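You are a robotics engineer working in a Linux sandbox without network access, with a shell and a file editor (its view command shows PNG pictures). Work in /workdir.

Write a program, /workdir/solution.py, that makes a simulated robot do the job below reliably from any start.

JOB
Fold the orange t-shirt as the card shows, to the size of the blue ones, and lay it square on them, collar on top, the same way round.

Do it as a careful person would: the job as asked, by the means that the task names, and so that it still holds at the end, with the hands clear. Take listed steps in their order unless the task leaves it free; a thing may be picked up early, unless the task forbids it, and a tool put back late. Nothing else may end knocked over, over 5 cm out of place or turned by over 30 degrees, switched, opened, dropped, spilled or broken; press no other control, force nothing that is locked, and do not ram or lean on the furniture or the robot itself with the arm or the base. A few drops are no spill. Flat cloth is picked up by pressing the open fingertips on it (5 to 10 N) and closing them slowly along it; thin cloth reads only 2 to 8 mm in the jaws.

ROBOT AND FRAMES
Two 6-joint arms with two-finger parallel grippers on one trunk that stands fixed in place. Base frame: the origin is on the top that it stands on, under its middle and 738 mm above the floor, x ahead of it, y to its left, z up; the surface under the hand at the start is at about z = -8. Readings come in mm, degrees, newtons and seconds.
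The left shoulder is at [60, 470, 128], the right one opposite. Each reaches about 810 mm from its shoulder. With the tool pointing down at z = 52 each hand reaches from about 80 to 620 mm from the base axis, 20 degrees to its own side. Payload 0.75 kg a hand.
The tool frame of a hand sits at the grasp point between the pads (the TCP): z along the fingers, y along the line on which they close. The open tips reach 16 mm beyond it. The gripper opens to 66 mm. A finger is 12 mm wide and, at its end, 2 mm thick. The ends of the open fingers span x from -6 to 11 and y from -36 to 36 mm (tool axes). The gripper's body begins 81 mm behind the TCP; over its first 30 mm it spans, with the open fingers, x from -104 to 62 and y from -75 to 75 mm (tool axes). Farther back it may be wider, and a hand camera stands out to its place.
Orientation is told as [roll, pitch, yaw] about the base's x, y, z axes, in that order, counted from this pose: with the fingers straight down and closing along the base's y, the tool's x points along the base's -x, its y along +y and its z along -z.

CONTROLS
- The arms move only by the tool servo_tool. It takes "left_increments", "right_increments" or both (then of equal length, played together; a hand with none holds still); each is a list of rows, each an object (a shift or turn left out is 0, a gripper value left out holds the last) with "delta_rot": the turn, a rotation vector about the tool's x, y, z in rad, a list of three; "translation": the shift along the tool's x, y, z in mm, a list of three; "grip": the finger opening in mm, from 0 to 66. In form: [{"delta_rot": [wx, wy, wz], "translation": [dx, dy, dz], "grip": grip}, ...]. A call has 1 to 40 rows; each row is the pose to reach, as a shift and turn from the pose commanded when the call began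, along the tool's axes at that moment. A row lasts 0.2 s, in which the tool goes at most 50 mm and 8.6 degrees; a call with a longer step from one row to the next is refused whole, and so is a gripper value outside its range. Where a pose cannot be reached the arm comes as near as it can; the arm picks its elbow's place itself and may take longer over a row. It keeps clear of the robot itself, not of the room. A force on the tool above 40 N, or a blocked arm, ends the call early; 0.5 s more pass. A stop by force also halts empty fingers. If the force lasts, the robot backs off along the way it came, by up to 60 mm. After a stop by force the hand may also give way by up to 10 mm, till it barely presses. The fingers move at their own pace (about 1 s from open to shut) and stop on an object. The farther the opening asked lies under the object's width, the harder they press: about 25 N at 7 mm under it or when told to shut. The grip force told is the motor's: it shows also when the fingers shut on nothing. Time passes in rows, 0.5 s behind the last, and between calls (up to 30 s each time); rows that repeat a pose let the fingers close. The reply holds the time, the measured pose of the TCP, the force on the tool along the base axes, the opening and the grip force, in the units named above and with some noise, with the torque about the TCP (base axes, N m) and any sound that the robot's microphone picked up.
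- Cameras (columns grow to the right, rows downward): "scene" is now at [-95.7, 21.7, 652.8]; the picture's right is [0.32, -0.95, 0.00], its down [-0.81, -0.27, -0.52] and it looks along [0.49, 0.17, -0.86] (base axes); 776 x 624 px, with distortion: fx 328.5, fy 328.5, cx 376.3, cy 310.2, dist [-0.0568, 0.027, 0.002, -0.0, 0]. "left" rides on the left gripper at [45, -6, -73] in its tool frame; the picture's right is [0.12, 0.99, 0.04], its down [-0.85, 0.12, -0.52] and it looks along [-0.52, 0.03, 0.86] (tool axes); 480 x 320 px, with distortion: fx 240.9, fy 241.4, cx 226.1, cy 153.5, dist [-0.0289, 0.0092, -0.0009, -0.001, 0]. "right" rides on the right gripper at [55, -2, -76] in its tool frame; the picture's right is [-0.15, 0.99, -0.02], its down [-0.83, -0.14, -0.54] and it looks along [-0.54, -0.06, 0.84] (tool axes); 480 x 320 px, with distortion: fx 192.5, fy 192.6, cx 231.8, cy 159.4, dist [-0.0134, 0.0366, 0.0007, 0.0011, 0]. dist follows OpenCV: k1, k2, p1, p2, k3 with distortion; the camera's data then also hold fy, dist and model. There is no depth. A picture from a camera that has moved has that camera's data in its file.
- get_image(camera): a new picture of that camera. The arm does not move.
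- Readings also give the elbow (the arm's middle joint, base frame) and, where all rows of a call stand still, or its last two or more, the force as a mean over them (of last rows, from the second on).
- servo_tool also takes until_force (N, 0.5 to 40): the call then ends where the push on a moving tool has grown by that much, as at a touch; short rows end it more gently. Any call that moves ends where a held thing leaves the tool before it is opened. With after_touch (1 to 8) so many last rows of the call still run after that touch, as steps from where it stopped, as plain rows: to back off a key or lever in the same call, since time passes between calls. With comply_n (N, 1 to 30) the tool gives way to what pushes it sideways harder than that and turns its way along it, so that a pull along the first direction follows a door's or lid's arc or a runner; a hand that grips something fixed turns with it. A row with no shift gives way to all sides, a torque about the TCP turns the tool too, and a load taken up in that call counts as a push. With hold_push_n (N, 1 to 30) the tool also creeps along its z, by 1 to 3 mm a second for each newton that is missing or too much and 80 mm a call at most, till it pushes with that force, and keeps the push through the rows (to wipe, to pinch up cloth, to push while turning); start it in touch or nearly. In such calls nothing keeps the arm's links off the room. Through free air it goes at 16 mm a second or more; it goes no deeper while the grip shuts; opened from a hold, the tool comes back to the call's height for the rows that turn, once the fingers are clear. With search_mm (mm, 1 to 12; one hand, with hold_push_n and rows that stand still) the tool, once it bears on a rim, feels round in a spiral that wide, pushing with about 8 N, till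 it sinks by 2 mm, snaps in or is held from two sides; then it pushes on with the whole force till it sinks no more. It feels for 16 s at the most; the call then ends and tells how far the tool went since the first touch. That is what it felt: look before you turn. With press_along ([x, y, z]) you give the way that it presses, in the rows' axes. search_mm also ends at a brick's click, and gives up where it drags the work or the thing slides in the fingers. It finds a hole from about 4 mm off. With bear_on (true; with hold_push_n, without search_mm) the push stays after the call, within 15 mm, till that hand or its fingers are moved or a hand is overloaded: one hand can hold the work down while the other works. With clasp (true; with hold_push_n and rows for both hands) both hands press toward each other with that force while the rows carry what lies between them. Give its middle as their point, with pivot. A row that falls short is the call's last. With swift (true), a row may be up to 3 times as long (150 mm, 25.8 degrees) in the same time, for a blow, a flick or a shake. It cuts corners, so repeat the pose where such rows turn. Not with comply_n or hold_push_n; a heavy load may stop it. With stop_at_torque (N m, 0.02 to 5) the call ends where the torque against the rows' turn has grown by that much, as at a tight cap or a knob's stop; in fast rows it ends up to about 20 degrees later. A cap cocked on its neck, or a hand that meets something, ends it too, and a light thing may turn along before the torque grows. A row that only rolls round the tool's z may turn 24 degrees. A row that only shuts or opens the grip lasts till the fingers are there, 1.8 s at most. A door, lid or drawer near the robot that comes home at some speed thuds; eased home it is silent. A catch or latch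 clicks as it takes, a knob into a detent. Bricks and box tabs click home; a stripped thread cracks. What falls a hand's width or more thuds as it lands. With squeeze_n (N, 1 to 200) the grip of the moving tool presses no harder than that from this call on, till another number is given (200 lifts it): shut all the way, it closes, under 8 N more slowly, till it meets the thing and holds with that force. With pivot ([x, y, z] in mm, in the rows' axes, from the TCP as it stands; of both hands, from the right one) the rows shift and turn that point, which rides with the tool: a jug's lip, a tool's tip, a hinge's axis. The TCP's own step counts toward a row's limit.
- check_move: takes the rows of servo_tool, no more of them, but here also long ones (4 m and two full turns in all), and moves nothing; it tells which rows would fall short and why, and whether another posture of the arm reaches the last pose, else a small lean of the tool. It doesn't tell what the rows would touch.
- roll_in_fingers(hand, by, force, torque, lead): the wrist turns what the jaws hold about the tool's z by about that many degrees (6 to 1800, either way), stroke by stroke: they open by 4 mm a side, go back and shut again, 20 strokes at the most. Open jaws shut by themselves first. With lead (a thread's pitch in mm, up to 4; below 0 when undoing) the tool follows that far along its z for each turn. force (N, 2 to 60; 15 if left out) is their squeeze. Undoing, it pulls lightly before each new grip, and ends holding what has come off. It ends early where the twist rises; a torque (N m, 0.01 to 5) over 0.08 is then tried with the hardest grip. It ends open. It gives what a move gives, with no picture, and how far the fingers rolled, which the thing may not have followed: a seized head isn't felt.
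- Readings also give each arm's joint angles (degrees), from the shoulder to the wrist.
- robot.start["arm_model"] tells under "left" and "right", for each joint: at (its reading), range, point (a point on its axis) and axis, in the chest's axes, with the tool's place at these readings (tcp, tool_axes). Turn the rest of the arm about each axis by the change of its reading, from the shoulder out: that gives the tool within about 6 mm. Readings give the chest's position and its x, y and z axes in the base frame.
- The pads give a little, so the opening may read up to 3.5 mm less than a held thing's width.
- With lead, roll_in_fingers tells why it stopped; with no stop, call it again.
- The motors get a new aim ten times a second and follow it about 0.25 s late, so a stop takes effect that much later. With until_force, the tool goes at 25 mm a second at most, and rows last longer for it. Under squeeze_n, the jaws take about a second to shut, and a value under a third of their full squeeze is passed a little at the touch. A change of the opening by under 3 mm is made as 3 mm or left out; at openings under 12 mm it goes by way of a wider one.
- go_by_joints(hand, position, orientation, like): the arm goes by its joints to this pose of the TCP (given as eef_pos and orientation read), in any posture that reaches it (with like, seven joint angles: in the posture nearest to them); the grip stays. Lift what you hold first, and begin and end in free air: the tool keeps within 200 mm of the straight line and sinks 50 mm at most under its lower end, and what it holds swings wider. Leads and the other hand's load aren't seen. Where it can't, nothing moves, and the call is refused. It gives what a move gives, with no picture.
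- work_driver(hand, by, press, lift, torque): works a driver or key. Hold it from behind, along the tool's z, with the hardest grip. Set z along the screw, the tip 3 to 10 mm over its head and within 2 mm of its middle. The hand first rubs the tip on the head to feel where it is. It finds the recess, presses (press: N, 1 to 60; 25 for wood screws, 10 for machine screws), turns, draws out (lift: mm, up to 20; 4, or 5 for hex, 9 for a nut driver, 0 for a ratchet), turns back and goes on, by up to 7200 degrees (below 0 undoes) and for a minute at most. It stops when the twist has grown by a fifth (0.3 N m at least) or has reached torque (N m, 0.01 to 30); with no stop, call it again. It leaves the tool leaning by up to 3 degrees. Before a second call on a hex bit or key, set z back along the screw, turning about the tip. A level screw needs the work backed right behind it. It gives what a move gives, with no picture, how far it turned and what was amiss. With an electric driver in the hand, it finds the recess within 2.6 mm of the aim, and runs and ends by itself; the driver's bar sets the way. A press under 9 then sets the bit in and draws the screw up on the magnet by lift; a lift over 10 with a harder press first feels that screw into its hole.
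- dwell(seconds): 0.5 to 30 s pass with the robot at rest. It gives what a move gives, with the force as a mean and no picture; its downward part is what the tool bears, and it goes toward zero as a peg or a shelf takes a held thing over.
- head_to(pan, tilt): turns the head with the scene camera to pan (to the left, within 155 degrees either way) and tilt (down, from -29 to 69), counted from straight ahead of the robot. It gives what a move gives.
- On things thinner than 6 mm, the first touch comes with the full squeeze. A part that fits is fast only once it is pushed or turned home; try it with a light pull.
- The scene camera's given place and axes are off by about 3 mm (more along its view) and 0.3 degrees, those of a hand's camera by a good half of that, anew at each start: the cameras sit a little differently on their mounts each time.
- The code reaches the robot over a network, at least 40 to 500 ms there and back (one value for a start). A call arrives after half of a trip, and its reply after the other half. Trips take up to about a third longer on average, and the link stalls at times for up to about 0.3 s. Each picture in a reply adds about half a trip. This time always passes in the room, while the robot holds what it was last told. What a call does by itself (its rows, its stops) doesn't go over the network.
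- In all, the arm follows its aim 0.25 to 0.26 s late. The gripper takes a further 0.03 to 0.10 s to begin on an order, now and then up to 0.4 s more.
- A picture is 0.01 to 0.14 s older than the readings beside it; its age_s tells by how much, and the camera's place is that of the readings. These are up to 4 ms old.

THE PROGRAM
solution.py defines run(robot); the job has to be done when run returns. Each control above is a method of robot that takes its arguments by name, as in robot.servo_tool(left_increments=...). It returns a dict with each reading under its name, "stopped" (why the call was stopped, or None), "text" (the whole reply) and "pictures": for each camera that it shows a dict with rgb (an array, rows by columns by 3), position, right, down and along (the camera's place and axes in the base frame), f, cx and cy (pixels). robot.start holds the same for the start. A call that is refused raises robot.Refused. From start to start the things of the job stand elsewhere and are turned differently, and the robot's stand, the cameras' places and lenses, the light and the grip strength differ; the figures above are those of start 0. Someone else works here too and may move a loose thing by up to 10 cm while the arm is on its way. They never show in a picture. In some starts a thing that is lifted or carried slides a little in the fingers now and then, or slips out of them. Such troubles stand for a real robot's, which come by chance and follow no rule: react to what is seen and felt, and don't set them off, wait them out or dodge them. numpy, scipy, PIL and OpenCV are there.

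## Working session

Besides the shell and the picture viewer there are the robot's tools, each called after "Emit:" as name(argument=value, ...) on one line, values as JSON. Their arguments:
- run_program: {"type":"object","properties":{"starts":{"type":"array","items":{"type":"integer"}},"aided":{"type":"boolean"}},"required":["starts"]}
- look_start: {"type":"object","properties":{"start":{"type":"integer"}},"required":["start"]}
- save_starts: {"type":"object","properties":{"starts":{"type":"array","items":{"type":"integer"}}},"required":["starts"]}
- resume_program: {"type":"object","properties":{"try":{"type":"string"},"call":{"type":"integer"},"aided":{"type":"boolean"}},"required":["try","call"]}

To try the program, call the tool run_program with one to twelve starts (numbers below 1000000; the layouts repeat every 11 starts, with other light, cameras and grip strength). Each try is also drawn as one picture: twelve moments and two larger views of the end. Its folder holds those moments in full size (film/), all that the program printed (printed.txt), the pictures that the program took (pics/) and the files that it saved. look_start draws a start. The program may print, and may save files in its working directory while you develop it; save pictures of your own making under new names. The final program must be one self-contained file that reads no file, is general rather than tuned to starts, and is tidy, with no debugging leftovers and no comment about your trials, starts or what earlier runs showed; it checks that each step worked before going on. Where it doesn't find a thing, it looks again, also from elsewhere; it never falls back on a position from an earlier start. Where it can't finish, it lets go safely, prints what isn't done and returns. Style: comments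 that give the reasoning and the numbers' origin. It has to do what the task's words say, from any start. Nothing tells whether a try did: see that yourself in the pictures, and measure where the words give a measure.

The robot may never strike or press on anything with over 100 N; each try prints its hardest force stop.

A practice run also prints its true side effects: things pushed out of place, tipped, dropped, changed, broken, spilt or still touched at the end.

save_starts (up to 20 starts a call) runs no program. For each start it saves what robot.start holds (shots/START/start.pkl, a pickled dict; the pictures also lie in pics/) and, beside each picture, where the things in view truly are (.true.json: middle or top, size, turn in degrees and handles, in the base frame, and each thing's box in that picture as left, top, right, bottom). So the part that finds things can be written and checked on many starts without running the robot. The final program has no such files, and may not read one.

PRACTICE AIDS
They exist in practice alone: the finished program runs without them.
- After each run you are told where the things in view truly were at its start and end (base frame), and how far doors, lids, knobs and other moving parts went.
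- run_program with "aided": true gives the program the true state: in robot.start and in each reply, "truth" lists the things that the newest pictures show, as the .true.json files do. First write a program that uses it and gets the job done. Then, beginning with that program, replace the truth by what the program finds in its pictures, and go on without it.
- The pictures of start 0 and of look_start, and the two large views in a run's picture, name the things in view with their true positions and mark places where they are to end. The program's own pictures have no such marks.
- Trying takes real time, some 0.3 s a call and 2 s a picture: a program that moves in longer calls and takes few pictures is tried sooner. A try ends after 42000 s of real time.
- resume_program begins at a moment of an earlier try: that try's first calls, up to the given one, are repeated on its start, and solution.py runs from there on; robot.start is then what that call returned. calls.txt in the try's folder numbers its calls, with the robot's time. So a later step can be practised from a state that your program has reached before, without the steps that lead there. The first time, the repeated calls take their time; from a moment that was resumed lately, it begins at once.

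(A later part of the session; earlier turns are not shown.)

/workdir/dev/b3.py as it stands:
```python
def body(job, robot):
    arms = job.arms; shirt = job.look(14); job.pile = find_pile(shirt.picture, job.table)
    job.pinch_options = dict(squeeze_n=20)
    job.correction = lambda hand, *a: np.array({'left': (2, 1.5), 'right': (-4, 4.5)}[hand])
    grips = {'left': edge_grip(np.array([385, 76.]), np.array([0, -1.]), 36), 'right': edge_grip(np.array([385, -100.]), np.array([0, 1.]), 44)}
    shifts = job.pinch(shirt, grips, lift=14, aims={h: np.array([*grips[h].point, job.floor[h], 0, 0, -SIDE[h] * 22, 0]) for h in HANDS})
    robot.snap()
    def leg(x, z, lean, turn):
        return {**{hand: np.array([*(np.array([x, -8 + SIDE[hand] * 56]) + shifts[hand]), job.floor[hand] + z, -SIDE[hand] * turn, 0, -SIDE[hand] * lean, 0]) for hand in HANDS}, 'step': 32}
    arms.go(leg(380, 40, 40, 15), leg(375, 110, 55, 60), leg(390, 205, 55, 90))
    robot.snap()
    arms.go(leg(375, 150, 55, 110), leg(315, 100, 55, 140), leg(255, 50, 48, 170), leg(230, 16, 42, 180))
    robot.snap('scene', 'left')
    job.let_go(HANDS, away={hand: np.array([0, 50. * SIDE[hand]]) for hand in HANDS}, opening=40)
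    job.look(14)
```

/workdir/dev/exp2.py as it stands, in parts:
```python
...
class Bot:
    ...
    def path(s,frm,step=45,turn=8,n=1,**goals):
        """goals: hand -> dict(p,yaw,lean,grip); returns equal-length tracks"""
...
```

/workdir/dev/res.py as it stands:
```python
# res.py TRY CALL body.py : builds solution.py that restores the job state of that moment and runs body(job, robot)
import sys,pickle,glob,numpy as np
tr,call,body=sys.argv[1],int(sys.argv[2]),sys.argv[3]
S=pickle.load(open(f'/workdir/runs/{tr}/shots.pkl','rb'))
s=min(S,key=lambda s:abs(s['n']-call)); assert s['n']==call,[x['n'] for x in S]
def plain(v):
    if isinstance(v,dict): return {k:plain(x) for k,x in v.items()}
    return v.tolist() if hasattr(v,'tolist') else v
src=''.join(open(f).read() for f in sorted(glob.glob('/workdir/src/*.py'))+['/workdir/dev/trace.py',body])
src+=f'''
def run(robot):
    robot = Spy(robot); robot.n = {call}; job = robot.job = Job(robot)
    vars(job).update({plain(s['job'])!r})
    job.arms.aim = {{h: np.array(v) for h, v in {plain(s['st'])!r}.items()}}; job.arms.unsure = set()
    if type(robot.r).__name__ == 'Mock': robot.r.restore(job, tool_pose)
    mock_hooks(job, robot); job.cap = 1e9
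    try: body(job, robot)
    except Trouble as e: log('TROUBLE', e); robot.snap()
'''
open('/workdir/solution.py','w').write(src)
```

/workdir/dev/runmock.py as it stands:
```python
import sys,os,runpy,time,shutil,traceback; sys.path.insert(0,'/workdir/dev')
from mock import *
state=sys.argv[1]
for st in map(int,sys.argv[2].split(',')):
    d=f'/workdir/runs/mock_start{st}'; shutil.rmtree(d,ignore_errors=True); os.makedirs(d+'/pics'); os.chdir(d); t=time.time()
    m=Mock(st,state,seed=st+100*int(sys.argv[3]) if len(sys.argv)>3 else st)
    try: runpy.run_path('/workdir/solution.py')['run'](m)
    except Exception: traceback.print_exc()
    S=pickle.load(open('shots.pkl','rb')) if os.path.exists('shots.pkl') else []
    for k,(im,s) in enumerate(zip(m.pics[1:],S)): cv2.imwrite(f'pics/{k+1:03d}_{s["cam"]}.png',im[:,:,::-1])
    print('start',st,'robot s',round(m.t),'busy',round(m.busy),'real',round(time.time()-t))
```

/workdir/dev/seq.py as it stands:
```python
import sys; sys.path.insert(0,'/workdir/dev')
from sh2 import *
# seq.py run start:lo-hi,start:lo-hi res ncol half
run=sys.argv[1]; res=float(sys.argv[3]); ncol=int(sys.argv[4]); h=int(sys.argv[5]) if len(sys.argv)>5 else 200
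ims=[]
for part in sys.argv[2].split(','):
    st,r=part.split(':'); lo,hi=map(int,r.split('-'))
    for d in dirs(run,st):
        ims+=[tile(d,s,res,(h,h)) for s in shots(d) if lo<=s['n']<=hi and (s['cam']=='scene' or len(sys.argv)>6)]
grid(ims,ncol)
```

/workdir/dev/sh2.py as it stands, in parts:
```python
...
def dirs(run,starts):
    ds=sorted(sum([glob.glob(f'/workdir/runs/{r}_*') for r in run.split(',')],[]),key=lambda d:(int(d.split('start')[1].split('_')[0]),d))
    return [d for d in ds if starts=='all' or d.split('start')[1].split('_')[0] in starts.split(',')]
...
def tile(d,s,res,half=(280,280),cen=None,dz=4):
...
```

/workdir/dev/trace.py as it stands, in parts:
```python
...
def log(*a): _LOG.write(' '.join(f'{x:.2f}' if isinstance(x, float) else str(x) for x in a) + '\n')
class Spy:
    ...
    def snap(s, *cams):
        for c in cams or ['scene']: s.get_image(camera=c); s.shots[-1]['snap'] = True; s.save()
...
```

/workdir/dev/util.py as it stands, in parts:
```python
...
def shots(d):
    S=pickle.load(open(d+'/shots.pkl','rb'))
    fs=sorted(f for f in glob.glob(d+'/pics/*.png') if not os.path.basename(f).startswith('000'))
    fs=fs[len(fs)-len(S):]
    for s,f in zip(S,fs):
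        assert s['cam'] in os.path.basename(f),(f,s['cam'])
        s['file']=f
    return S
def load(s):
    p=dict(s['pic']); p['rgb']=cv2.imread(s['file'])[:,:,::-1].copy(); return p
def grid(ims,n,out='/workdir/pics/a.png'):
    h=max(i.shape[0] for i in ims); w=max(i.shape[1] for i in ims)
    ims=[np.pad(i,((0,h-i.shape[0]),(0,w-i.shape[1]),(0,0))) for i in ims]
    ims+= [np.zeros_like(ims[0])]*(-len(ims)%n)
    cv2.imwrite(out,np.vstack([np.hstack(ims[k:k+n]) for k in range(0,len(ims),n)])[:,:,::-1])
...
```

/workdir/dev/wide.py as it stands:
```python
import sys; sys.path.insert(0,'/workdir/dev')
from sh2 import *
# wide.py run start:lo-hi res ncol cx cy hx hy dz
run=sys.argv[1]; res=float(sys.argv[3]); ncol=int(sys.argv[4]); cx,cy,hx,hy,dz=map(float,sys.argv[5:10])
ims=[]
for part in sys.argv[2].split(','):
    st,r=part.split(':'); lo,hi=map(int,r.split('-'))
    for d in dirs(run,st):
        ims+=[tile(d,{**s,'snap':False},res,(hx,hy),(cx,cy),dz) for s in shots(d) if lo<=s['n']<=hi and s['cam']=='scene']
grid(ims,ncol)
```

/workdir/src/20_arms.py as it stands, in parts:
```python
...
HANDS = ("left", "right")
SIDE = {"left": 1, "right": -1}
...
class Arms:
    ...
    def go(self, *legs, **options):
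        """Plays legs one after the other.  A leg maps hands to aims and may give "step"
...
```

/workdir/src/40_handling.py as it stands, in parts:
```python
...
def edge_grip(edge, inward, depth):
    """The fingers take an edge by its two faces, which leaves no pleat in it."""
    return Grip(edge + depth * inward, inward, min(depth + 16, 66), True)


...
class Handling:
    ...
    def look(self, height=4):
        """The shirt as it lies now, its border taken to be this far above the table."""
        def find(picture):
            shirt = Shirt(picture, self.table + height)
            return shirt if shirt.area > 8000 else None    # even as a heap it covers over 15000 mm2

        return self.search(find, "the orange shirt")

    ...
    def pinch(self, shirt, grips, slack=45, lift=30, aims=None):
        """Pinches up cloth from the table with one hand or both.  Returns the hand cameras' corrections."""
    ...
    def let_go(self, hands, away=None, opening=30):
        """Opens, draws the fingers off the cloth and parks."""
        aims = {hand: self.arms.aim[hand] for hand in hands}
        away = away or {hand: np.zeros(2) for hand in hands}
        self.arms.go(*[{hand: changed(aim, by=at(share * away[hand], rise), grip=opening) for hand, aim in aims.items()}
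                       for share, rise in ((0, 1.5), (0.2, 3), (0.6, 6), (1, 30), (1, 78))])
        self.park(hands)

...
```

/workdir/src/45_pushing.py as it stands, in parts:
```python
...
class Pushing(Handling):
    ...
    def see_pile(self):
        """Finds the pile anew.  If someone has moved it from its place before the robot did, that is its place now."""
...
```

```bash
cd /workdir; cut -c1-190 runs/027_start6/log.txt | grep -v "park\|get_i"; python3 dev/wide.py 027 6:100-200 2.0 6 320 60 180 320 40
```

```text
pile [298.5 392.7] -176.49 179.52 212.74
slide [340.1  -9. ] -2.89 181.32 209.26
108 t=191.4 r=51 servo body.swap_places.slide_packet | l [ 274.8 -123.9 44.4 -87.8 -0.3 -23.3 58.8] g0 F[ 1 -3 -8] | r [ 275. -252.9 65.2 91.8 -2.3 25.3 59.9] g0 F[-1 1 -8]
pile [298.5 392.7] -176.42 179.59 212.71
push left 90 [ -0.  -89.8] -> [319.4  58.3] -176.42
112 t=198.8 r=62 servo slide_pile.push_pile.travel | l [289.9 506.2 114.2 -86.3 1. -19.6 64.8] g0 F[1 0 5]
114 t=203.3 r=73 servo swap_places.slide_pile.push_pile | l [310. 165.7 -3.2 -86.6 0.2 -18.9 64.8] g0 F[ 8 -7 -4]
pile [315.2  68.4] -175.59 172.80 217.32
packet [ 281.8 -180.7] 0.14 173.01 207.38
118 t=210.9 r=84 servo turn_over_onto_pile.pinch.hover | l [ 184.6 -111.9 35.6 -89.5 4.9 -25.3 45.2] g0 F[ 0 -1 3] | r [ 194.8 -249.9 40.7 90.3 4.8 25.8 44.9] g0 F[2 0 6]
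120 t=214.1 r=117 servo body.turn_over_onto_pile.pinch | l [ 203.6 -118.1 1. -90.2 4.9 -26.1 2. ] g33 F[-2 1 4] | r [ 212.5 -250.7 6. 90.3 4.3 25.7 3.4] g13 F[-3 2 -2]
121 t=216.5 r=148 servo body.turn_over_onto_pile | l [ 265.6 -116.2 236.3 -89.9 1.7 -30.5 2.1] g20 F[-9 19 -9] | r [ 272.7 -250.3 241.9 90.3 -0.8 25.4 3. ] g21 F[-6 -1 -6]
123 t=222.0 r=199 servo body.turn_over_onto_pile | l [370.7 143.1 50. -78.1 -28.5 -28.8 2.1] g20 F[-11 4 2] | r [372.8 0.5 47.5 86.5 -32.3 23.8 3. ] g20 F[-18 -14 0]
laid (np.float64(-52.04547216134851), np.float64(-3.1220264810701406)) 238.26
125 t=224.6 r=228 servo body.turn_over_onto_pile | l [275.6 138. 234.3 -85.5 0.4 -24.7 2.1] g20 F[ 4 -3 -3] | r [277.6 -3.2 231.5 94.2 -3.2 24.4 2.9] g20 F[ 9 16 6]
126 t=229.1 r=264 servo body.turn_over_onto_pile | l [402.3 146.9 48.9 -77.7 -28.4 -28.8 2.1] g20 F[-12 5 1] | r [406.2 5.4 50.7 87.2 -28.7 28.9 2.9] g20 F[2 2 6]
laid (np.float64(-18.758801064814765), np.float64(-4.440510933979319)) 244.74
128 t=231.7 r=288 servo body.turn_over_onto_pile | l [296.8 142. 235.5 -85.2 0.5 -24.7 2.1] g21 F[ 6 -5 0] | r [297.8 5. 230.1 94.1 -3.3 24.1 2.8] g20 F[11 17 6]
129 t=236.0 r=326 servo body.turn_over_onto_pile | l [419.5 152.8 47.7 -78. -28.3 -28.7 2.1] g21 F[-12 5 1] | r [419.8 9.7 47. 86.4 -26.5 31.7 2.8] g20 F[-18 -15 1]
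laid (np.float64(8.661938123653023), np.float64(2.2677139406900344)) 251.79
131 t=237.2 r=339 servo body.turn_over_onto_pile | l [420.5 151.6 47. -77.7 -28.1 -29.1 2.1] g20 F[ 4 -2 3] | r [418.9 9. 37.9 86.6 -26.8 31.5 2.8] g20 F[16 14 -1]
132 t=239.0 r=350 servo body.turn_over_onto_pile.let_go | l [455.6 155.9 108.3 -77.1 -29.6 -28.4 30.1] g0 F[ 2 -1 -6] | r [458.5 10.4 102.4 85.9 -19.8 40.1 29.8] g0 F[ 0 1 -7]
135 t=250.3 r=396 servo body.pat | l [366.7 131.8 71.5 -85.2 0.4 -24.6 44.1] g0 F[ 1 -2 -7] | r [376.4 11. 64.8 93.8 -3.6 23.9 43.8] g0 F[ 2 2 -6]
pile [317.1  67.8] -178.74 236.09 215.83
push right 270 [-23.2 118. ] -> [284.2 295.4] 167.20
139 t=257.8 r=405 servo slide_pile.push_pile.travel | r [338.2 -79.1 107. 91.2 -1.7 28.8 66. ] g0 F[-8 -8 0]
141 t=260.4 r=418 servo body.slide_pile.push_pile | r [341.1 -4.7 2.7 86. 1.4 28.9 66. ] g0 F[ 9 12 0]
   TEXT ['stopped in row 9 (right hand): the force on the tool passed its limit at 40 N (the readings are from after the stop); the commanded pose is now the measured one']
TROUBLE push_pile stopped in row 9 (right hand): the force on the tool passed its limit at 40 N (the readings are from after the stop); the commanded pose is now the measured one
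142 t=262.6 r=443 servo slide_pile.recover.let_go | l [300.7 437.9 298.7 -0.3 -1.6 0.1 29.1] g0 F[-6 1 -7] | r [340.2 -8.9 69.1 85.2 0.1 27.8 30.6] g0 F[ 3 2 -5]
pile [318.   85.1] -177.27 231.40 221.80
push right 270 [-22.7 115.7] -> [280.1 296.7] 169.59
146 t=271.1 r=461 servo slide_pile.push_pile.travel | r [343.1 -60. 106.1 92.3 -2. 28.7 63.7] g0 F[-8 -9 0]
148 t=273.7 r=472 servo body.slide_pile.push_pile | r [347.3 0.2 2.6 88.5 -0.1 29. 63.9] g0 F[10 12 0]
   TEXT ['stopped in row 9 (right hand): the force on the tool passed its limit at 40 N (the readings are from after the stop); the commanded pose is now the measured one']
TROUBLE push_pile stopped in row 9 (right hand): the force on the tool passed its limit at 40 N (the readings are from after the stop); the commanded pose is now the measured one
149 t=275.9 r=494 servo slide_pile.recover.let_go | l [301.8 437.5 298.9 -0.2 -2.2 0.1 29.2] g0 F[-6 0 -7] | r [345. -5.7 69.1 87.3 -1. 28.3 28.6] g0 F[-2 0 -7]
pile [318.6  86.3] -176.82 230.48 222.21
push right 270 [-22.5 115.2] -> [279.1 297.6] 170.04
153 t=284.5 r=513 servo slide_pile.push_pile.travel | r [344.8 -58.4 104.9 92.9 -2.4 28.6 63.7] g0 F[-8 -8 0]
155 t=287.1 r=523 servo body.slide_pile.push_pile | r [348.4 0.3 2.8 89.6 -0.7 29.2 63.8] g0 F[ 9 13 0]
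   TEXT ['stopped in row 8 (right hand): the force on the tool passed its limit at 40 N (the readings are from after the stop); the commanded pose is now the measured one']
TROUBLE push_pile stopped in row 8 (right hand): the force on the tool passed its limit at 40 N (the readings are from after the stop); the commanded pose is now the measured one
156 t=288.9 r=543 servo slide_pile.recover.let_go | l [303.1 437.3 299.5 -0.3 -2.4 0.1 30. ] g0 F[-6 0 -7] | r [347.6 -6. 65.9 88.6 -1.3 28.2 28.5] g0 F[-1 0 -7]
pile [318.6  86.9] -176.25 231.62 221.71
push right 270 [-22.7 115.8] -> [276.9 297.8] 170.61
160 t=297.0 r=562 servo slide_pile.push_pile.travel | r [348.5 -57.9 104.4 93.5 -3. 28.7 65.6] g0 F[-8 -9 0]
162 t=299.3 r=570 servo body.slide_pile.push_pile | r [349.6 -23.5 2.4 92.4 -1.7 29.4 65.8] g0 F[10 13 0]
   TEXT ['stopped in row 7 (right hand): the force on the tool passed its limit at 40 N (the readings are from after the stop); the commanded pose is now the measured one']
TROUBLE push_pile stopped in row 7 (right hand): the force on the tool passed its limit at 40 N (the readings are from after the stop); the commanded pose is now the measured one
163 t=300.9 r=584 servo slide_pile.recover.let_go | l [305.7 437.2 298.9 -0.4 -2.7 0.1 29.7] g0 F[-6 0 -6] | r [348.7 -30.2 68.6 90.9 -2.5 28.4 30.3] g0 F[ 1 0 -7]
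pile [318.6  86.8] -177.60 230.34 221.66
push right 270 [ -8.1 115.2] -> [307.1 286.5] 170.18
167 t=309.1 r=592 servo slide_pile.push_pile.travel | r [329.8 -58.6 105.1 92.2 -2.1 28.5 66. ] g0 F[-7 -8 1]
169 t=311.6 r=603 servo body.slide_pile.push_pile | r [338.2 -5. 2.4 88.3 0.1 28.9 66. ] g0 F[ 8 11 0]
   TEXT ['stopped in row 8 (right hand): the force on the tool passed its limit at 40 N (the readings are from after the stop); the commanded pose is now the measured one']
TROUBLE push_pile stopped in row 8 (right hand): the force on the tool passed its limit at 40 N (the readings are from after the stop); the commanded pose is now the measured one
170 t=313.4 r=624 servo slide_pile.recover.let_go | l [307. 436.8 299.2 -0.3 -3.1 0.1 30.4] g0 F[-5 1 -7] | r [337.1 -12.7 66.9 87.2 -1. 27.7 28.2] g0 F[ 0 1 -7]
pile [318.2  86.6] -179.41 228.04 222.30
push right 270 [-22.2 114. ] -> [288.7 284.4] 168.36
174 t=322.1 r=638 servo slide_pile.push_pile.travel | r [338.9 -60.3 106.7 90.2 -0.9 28.6 64.8] g0 F[-8 -8 -1]
176 t=324.5 r=647 servo body.slide_pile.push_pile | r [347.2 -21.2 2.7 87.9 0.3 29.2 65. ] g1 F[ 8 12 1]
   TEXT ['stopped in row 8 (right hand): the force on the tool passed its limit at 40 N (the readings are from after the stop); the commanded pose is now the measured one']
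TROUBLE push_pile stopped in row 8 (right hand): the force on the tool passed its limit at 40 N (the readings are from after the stop); the commanded pose is now the measured one
177 t=326.1 r=664 servo slide_pile.recover.let_go | l [306.2 437. 298.1 -0.4 -3.8 0.1 30.4] g0 F[-7 0 -6] | r [346. -28.2 68.2 86.6 -0.4 28.3 30.4] g0 F[ 0 0 -7]
pile [318.1  86.9] -179.84 226.01 221.88
push right 270 [ -7.8 113. ] -> [314.5 286.9] 167.94
181 t=334.5 r=673 servo slide_pile.push_pile.travel | r [322.5 -57.1 105.8 90. -0.9 28.7 64.4] g0 F[-8 -9 0]
183 t=336.9 r=683 servo body.slide_pile.push_pile | r [333.6 -12.1 2.8 87.1 0.5 29.4 64.5] g1 F[ 9 13 0]
   TEXT ['stopped in row 8 (right hand): the force on the tool passed its limit at 40 N (the readings are from after the stop); the commanded pose is now the measured one']
TROUBLE push_pile stopped in row 8 (right hand): the force on the tool passed its limit at 40 N (the readings are from after the stop); the commanded pose is now the measured one
184 t=338.5 r=698 servo slide_pile.recover.let_go | l [310.6 436. 297.5 -0.5 -4.1 0.2 29.8] g0 F[-6 0 -7] | r [331.5 -21.6 70.9 86. -0. 28.3 27.7] g0 F[ 0 0 -6]
pile [318.2  86.7] -179.19 228.08 222.50
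push right 270 [-22.2 114. ] -> [288.  284.4] 168.59
188 t=347.2 r=711 servo slide_pile.push_pile.travel | r [341.5 -54.3 107.5 90.7 -1.2 28.8 66. ] g0 F[-4 -5 0]
190 t=350.0 r=724 servo body.slide_pile.push_pile | r [336.8 32.8 2.7 85. 1.8 28.9 65.9] g0 F[ 8 12 -1]
   TEXT ['stopped in row 10 (right hand): the force on the tool passed its limit at 40 N (the readings are from after the stop); the commanded pose is now the measured one']
TROUBLE push_pile stopped in row 10 (right hand): the force on the tool passed its limit at 40 N (the readings are from after the stop); the commanded pose is now the measured one
191 t=351.6 r=741 servo slide_pile.recover.let_go | l [311.6 434.9 298.2 -0.4 -4.3 0.3 30.4] g0 F[-7 2 -6] | r [335.3 25.9 68. 84. 1.1 27.8 33.9] g0 F[ 1 0 -6]
pile [319.  120.3] -178.33 232.16 223.30
push right 270 [-31.7 116.1] -> [282.5 301.7] 159.05
195 t=360.7 r=754 servo slide_pile.push_pile.travel | r [352.9 -23.2 105.5 91.4 -1.5 28.7 66. ] g0 F[-9 -9 -1]
197 t=362.9 r=759 servo body.slide_pile.push_pile | r [362.6 -2.1 2.5 89.7 -0.5 29. 66. ] g0 F[10 12 0]
   TEXT ['stopped in row 7 (right hand): the force on the tool passed its limit at 40 N (the readings are from after the stop); the commanded pose is now the measured one']
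TROUBLE push_pile stopped in row 7 (right hand): the force on the tool passed its limit at 40 N (the readings are from after the stop); the commanded pose is now the measured one
198 t=365.3 r=767 servo slide_pile.recover.let_go | l [314.7 435. 298.3 -0.5 -5.2 0.3 29. ] g0 F[-8 0 -8] | r [359.9 -8.7 67.4 88.6 -1.4 27.9 29.6] g0 F[ 1 1 -8]
TROUBLE the pile does not get to where it is pushed
```

View /workdir/pics/a.png

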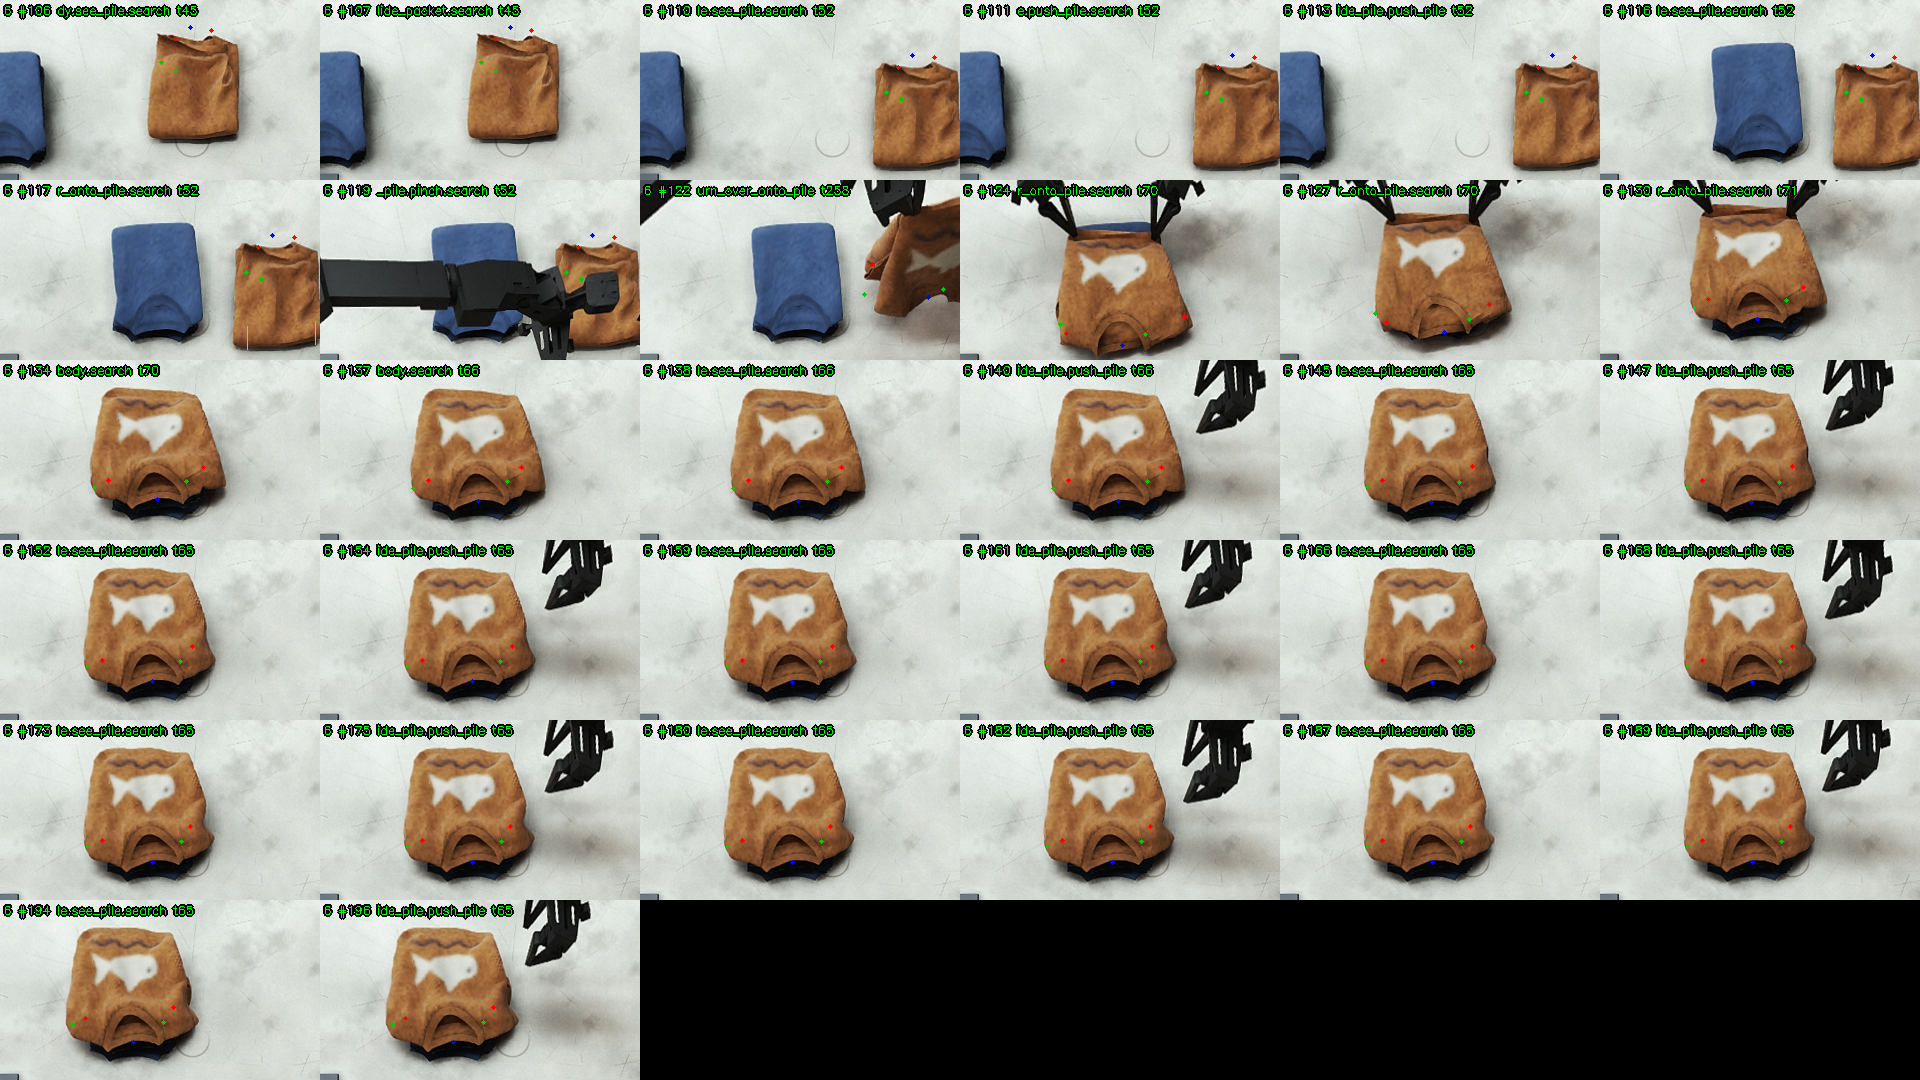

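```bash
cd /workdir && cat > dev/pick.py <<'E'
import sys; sys.path.insert(0,'/workdir/dev')
from sh2 import *
# pick.py res ncol half dz run:start:n,n ...
res=float(sys.argv[1]); ncol=int(sys.argv[2]); h=int(sys.argv[3]); dz=float(sys.argv[4]); ims=[]
for part in sys.argv[5:]:
    run,st,ns=part.split(':'); ns=list(map(int,ns.split(',')))
    for d in dirs(run,st): ims+=[tile(d,s,res,(h,h),None,dz) for s in shots(d) if s['n'] in ns]
grid(ims,ncol)
E
python3 dev/pick.py 0.72 4 160 12 015:6:92,100 017:6:106,110 019:6:113,114,117 027:6:122; python3 -c "
import pickle;print(pickle.load(open('runs/027_start6/shots.pkl','rb'))[0]['job'])"
```

```text
{'table': -4.699342032144882, 'floor': {'left': -5.199098341796979, 'right': -4.199585722492785}, 'dip': 255, 'draw': False, 'side_grip': 1, 'hem_grip': 0, 'turn_grip': 2, 'prefer': False, 'far_hand': 'right', 'pile_hand': 'left', 'side': -1, 'edge': -295.0, 'lane': -0.0, 'cap': 1000000000.0}
```

View /workdir/pics/a.png

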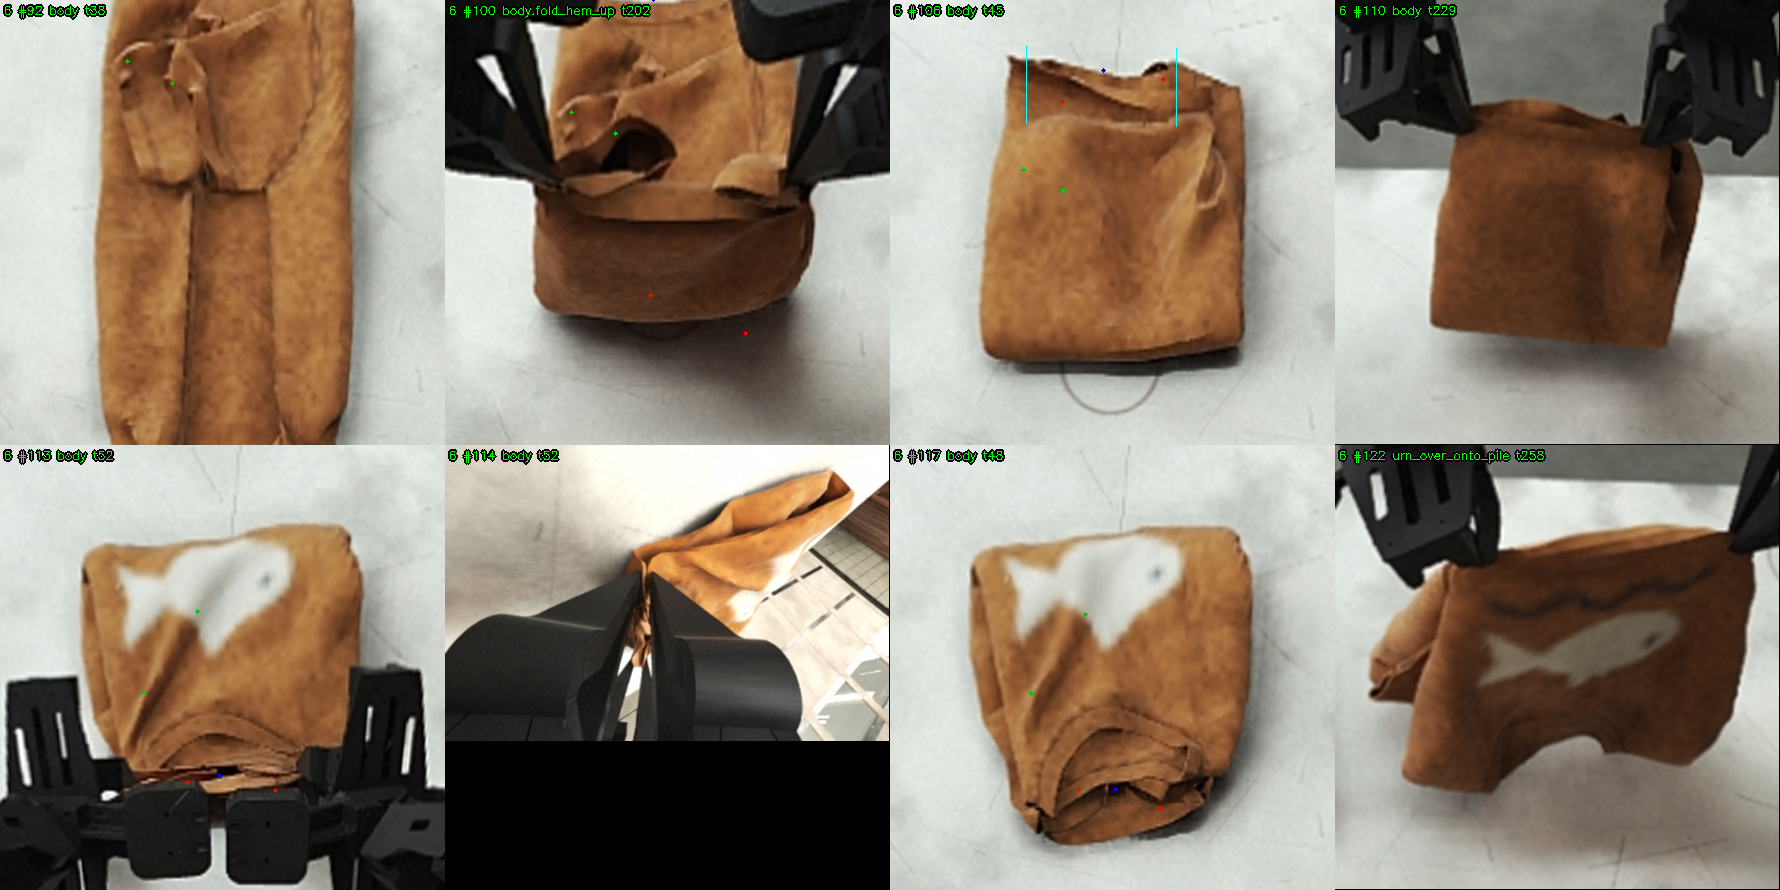

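```bash
cd /workdir && python3 dev/res.py 015_start6 105 dev/b3.py
```

```text
(no output)
```

Emit:
resume_program(try="015_start6", call=105, aided=true)

```text
start 6: the program ran to its end; ended at 190 s after 5 calls; force stops 1, the hardest at 49 N; side effects: cp tee is still touched; picture: runs/028_start6/film.png
truly, at the start (base frame, mm): orange t-shirt middle [270.0, 3.0, 24.0], its own corners (two of the hem, then the upper outer ends) [[277.0, 54.0, -3.0], [289.0, -11.0, -4.0], [312.0, -75.0, -3.0], [217.0, 57.0, -3.0]], the middle of its top edge [270.0, -54.0, 17.0], 20% lying open; folded blue t-shirt middle [293.0, 385.0, 25.0]; folded blue t-shirt middle [287.0, 390.0, 5.0]
truly, at the end (base frame, mm): orange t-shirt middle [337.0, -4.0, 8.0], its own corners (two of the hem, then the upper outer ends) [[440.0, -43.0, 20.0], [423.0, 33.0, 9.0], [374.0, 59.0, 3.0], [360.0, 31.0, 12.0]], the middle of its top edge [446.0, 0.0, -3.0], 26% lying open; folded blue t-shirt middle [293.0, 385.0, 25.0]; folded blue t-shirt middle [287.0, 390.0, 5.0]
```

```bash
cd /workdir && cut -c1-190 runs/028_start6/log.txt | grep -v "park\|get_i"; python3 dev/seq.py 028 6:100-140 1.0 6 150 all
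```

```text
107 t=187.6 r=3 servo body.pinch.hover | l [384.3 69.9 36.3 -0.1 -0.2 -26.5 52.8] g0 F[ 1 -1 3] | r [383.5 -88.7 38.5 -0.2 -0.2 26.5 59.9] g0 F[2 1 4]
109 t=189.7 r=17 servo body.pinch | l [387. 65.4 -0.4 1.3 -0.4 -26.5 30.8] g1 F[ 6 -6 -3] | r [388.1 -88.1 8.7 -2.4 -0.3 26.6 48.6] g0 F[3 0 7]
   TEXT ['stopped in row 6 (right hand): the force on the tool passed its limit at 49 N (the readings are from after the stop); the commanded pose is now the measured one']
TROUBLE stopped in row 6 (right hand): the force on the tool passed its limit at 49 N (the readings are from after the stop); the commanded pose is now the measured one
```

View /workdir/pics/a.png

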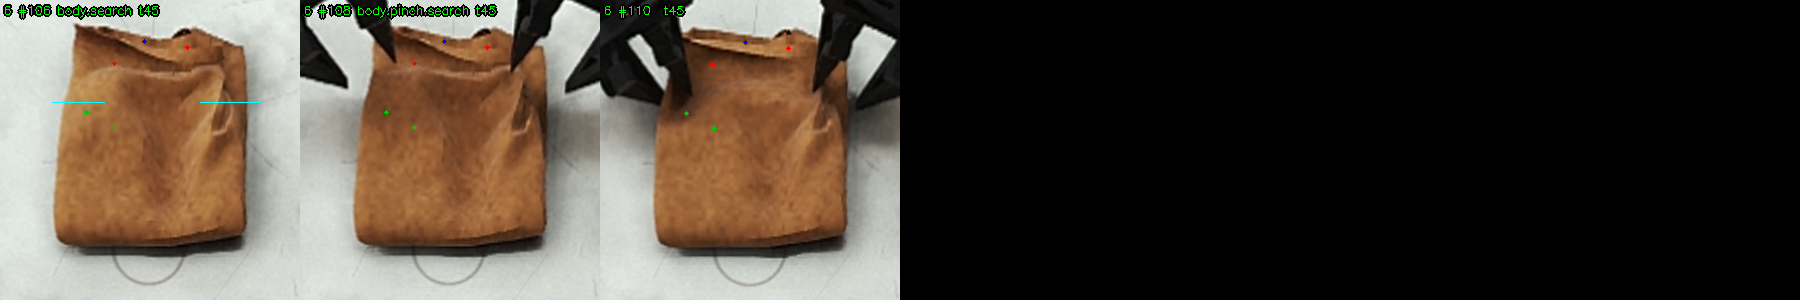

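```bash
cd /workdir && cat > dev/b7.py <<'E'
def body(job, robot):
    arms = job.arms; job.look(14)
    edge = {'left': 76., 'right': -100.}
    def sp(depth, z, grip=44, lean=48):
        return {**{h: np.array([385, edge[h] - SIDE[h] * (depth + 15), job.floor[h] + z + 16, 0, 0, -SIDE[h] * lean, grip]) for h in HANDS}, 'step': 20 if z < 30 else 48}
    arms.go(sp(-15, 100), sp(-15, 35), sp(-15, -2))
    arms.go(sp(-15, 4), sp(26, 4))
    robot.snap('scene', 'left', 'right')
    arms.go(*[sp(26, 4 + 1.5 * k, 0) for k in range(5)], squeeze_n=20)
    robot.snap()
    def leg(x, z, lean, turn):
        return {**{hand: np.array([x, -12 + SIDE[hand] * 50, job.floor[hand] + z, -SIDE[hand] * turn, 0, -SIDE[hand] * lean, 0]) for hand in HANDS}, 'step': 32}
    arms.go(leg(380, 60, 60, 20), leg(375, 120, 65, 60), leg(390, 205, 65, 90))
    robot.snap()
    arms.go(leg(375, 150, 65, 110), leg(315, 100, 65, 140), leg(255, 50, 60, 170), leg(230, 22, 50, 180))
    robot.snap('scene', 'left')
    job.let_go(HANDS, away={hand: np.array([0, 60. * SIDE[hand]]) for hand in HANDS}, opening=30)
    job.look(14)
E
python3 dev/res.py 015_start6 105 dev/b7.py; python3 dev/runmock.py down 6 && grep -h "TROUBLE\|GAP" runs/mock_start6/log.txt
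```

```text
start 6 robot s 21 busy 7 real 1
```

Emit:
resume_program(try="015_start6", call=105, aided=true)

```text
start 6: the program ran to its end; ended at 190 s after 4 calls; force stops 1, the hardest at 40 N; side effects: none; picture: runs/029_start6/film.png
truly, at the start (base frame, mm): orange t-shirt middle [270.0, 3.0, 24.0], its own corners (two of the hem, then the upper outer ends) [[277.0, 54.0, -3.0], [289.0, -11.0, -4.0], [312.0, -75.0, -3.0], [217.0, 57.0, -3.0]], the middle of its top edge [270.0, -54.0, 17.0], 20% lying open; folded blue t-shirt middle [293.0, 385.0, 25.0]; folded blue t-shirt middle [287.0, 390.0, 5.0]
truly, at the end (base frame, mm): orange t-shirt middle [337.0, -6.0, 9.0], its own corners (two of the hem, then the upper outer ends) [[440.0, -43.0, 21.0], [424.0, 30.0, 8.0], [375.0, 58.0, 7.0], [360.0, 30.0, 14.0]], the middle of its top edge [446.0, 0.0, -3.0], 26% lying open; folded blue t-shirt middle [293.0, 385.0, 25.0]; folded blue t-shirt middle [287.0, 390.0, 5.0]
```

```bash
cd /workdir && cat > dev/last.sh <<'E'
#!/bin/sh
# last.sh res ncol half [all] : log + pictures of the newest run
cd /workdir; d=$(ls -d runs/0* runs/1* 2>/dev/null | sort | tail -1); r=$(basename $d | cut -c1-3); s=$(basename $d | sed 's/.*start//'); echo $d
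grep -v "park\|get_i\|stops so far: [0-9]*, the hardest at [0-9]* N'\]" $d/log.txt | cut -c1-185; python3 dev/seq.py $r $s:0-999 $@
E
sh dev/last.sh 1.0 6 150 all
```

```text
runs/029_start6
107 t=187.8 r=5 servo body | l [384.2 77.7 9.6 0.7 -0.1 -47.9 43.6] g0 F[-2 4 9] | r [ 384.2 -101.9 12.7 -0.4 -0.2 47.9 44.5] g0 F[-4 -7 14]
108 t=189.3 r=15 servo body | l [385.2 59.3 9.3 1.2 -0. -47.9 43.1] g0 F[ 8 -9 -3] | r [390.2 -91.8 13. -2.2 0.3 47.5 44.6] g0 F[ 7 4 -1]
   TEXT ['stopped in row 4 (right hand): the force on the tool passed its limit at 40 N (the readings are from after the stop); the commanded pose is now the measured one']
TROUBLE stopped in row 4 (right hand): the force on the tool passed its limit at 40 N (the readings are from after the stop); the commanded pose is now the measured one
```

View /workdir/pics/a.png

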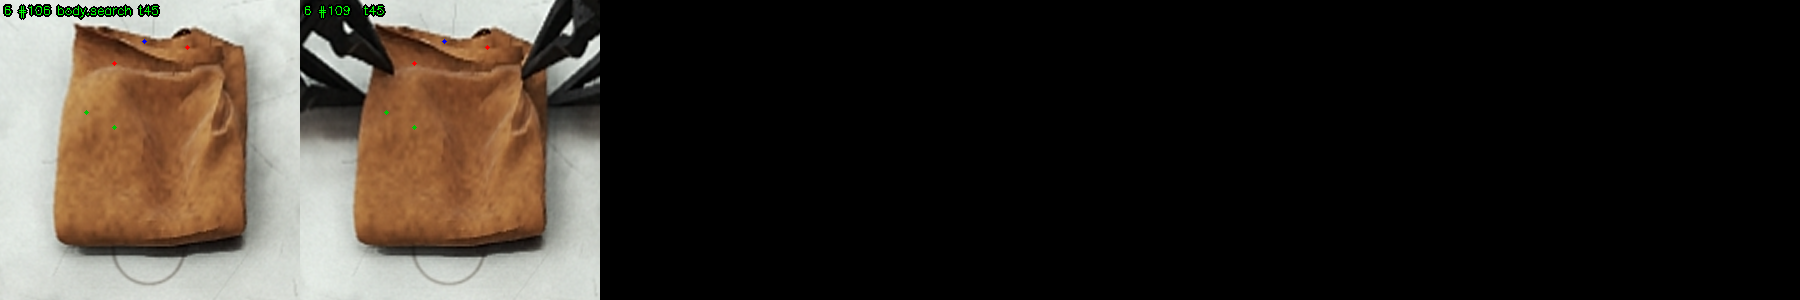

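```bash
cd /workdir && cat > dev/b7.py <<'E'
def body(job, robot):
    arms = job.arms; shirt = job.look(14); job.see_pile()
    grips = {'left': edge_grip(np.array([380, 78.]), np.array([0, -1.]), 32), 'right': edge_grip(np.array([380, -96.]), np.array([0, 1.]), 44)}
    def aim(hand, x, z, lean, turn, out=0):
        return np.array([x, grips[hand].point[1] + SIDE[hand] * out, job.floor[hand] + z, -SIDE[hand] * turn, 0, -SIDE[hand] * lean, 0])
    for h in HANDS:
        job.pinch(shirt, {h: grips[h]}, lift=14, aims={h: aim(h, 380, 0, 0, 0)})
        arms.go({h: aim(h, 380, 30, 45, 0)})
        shirt.distance[:] = 0
    robot.snap()
    def leg(*a): return {**{h: aim(h, *a, 5) for h in HANDS}, 'step': 32}
    arms.go(leg(378, 60, 60, 20), leg(375, 120, 65, 60), leg(390, 205, 65, 90))
    robot.snap()
    arms.go(leg(375, 150, 65, 110), leg(315, 100, 65, 140), leg(255, 50, 60, 170), leg(230, 22, 50, 180))
    robot.snap('scene', 'left')
    job.let_go(HANDS, away={hand: np.array([0, 60. * SIDE[hand]]) for hand in HANDS}, opening=26)
    job.look(14)
E
python3 dev/res.py 015_start6 105 dev/b7.py; python3 dev/runmock.py down 6 && grep -h "TROUBLE\|GAP" runs/mock_start6/log.txt
```

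```text
start 6 robot s 28 busy 15 real 2
```

Emit:
resume_program(try="015_start6", call=105, aided=true)

```text
start 6: the program ran to its end; ended at 216 s after 19 calls; force stops 0; side effects: none; picture: runs/030_start6/film.png
truly, at the start (base frame, mm): orange t-shirt middle [270.0, 3.0, 24.0], its own corners (two of the hem, then the upper outer ends) [[277.0, 54.0, -3.0], [289.0, -11.0, -4.0], [312.0, -75.0, -3.0], [217.0, 57.0, -3.0]], the middle of its top edge [270.0, -54.0, 17.0], 20% lying open; folded blue t-shirt middle [293.0, 385.0, 25.0]; folded blue t-shirt middle [287.0, 390.0, 5.0]
truly, at the end (base frame, mm): orange t-shirt middle [266.0, -20.0, 12.0], its own corners (two of the hem, then the upper outer ends) [[155.0, -72.0, 11.0], [187.0, -4.0, 10.0], [229.0, 33.0, 12.0], [262.0, 16.0, 5.0]], the middle of its top edge [182.0, -6.0, 8.0], 23% lying open; folded blue t-shirt middle [293.0, 385.0, 25.0]; folded blue t-shirt middle [287.0, 390.0, 5.0]
```

```bash
cd /workdir && sh dev/last.sh 1.0 5 150 all
```

```text
runs/030_start6
pile [298.5 392.7] -176.46 179.52 212.74
108 t=187.8 r=4 servo body.pinch.hover | l [380. 72.2 37.9 0.2 -0.3 -4.5 49.8] g0 F[ 1 -1 3]
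110 t=191.2 r=38 servo body.pinch | l [383.7 48.3 2.7 0.6 -0.2 -4.7 6.2] g27 F[-2 4 7]
111 t=192.9 r=62 servo body | l [375.5 48.7 6.7 -0.1 -1.4 -43.2 6.2] g20 F[ 10 -10 -6]
112 t=195.5 r=96 servo body.pinch.hover | r [378.2 -83.9 37.4 -0.2 -0.3 4.4 60.9] g0 F[2 2 4]
114 t=198.8 r=146 servo body.pinch | r [380.4 -51.6 3.5 0.1 -0.2 4.9 11.4] g13 F[-4 -6 4]
115 t=200.4 r=182 servo body | r [375.3 -55.4 8.1 0.1 -1.4 43.2 10.2] g18 F[11 8 -6]
117 t=203.7 r=266 servo body | l [385.6 48.1 177.8 -88.7 -1.7 -63.3 6. ] g20 F[ 2 -3 -7] | r [384.3 -54.5 178.8 88. -1.4 63.5 10.1] g18 F[-1 2 -7]
119 t=207.2 r=322 servo body | l [ 226.4 48.7 15.4 -179.8 -6.5 -35.3 6. ] g19 F[ 1 -3 4] | r [228.7 -55.8 18.5 179.4 -7.1 33.6 9.9] g19 F[2 4 4]
122 t=209.3 r=345 servo body.let_go | l [ 229. 115.8 79.9 -179.6 -6.8 -33.6 26. ] g0 F[-1 -1 -6] | r [ 225.1 -120.4 79.2 179.6 -7.7 31.8 25.9] g0 F[-1 0 -7]
```

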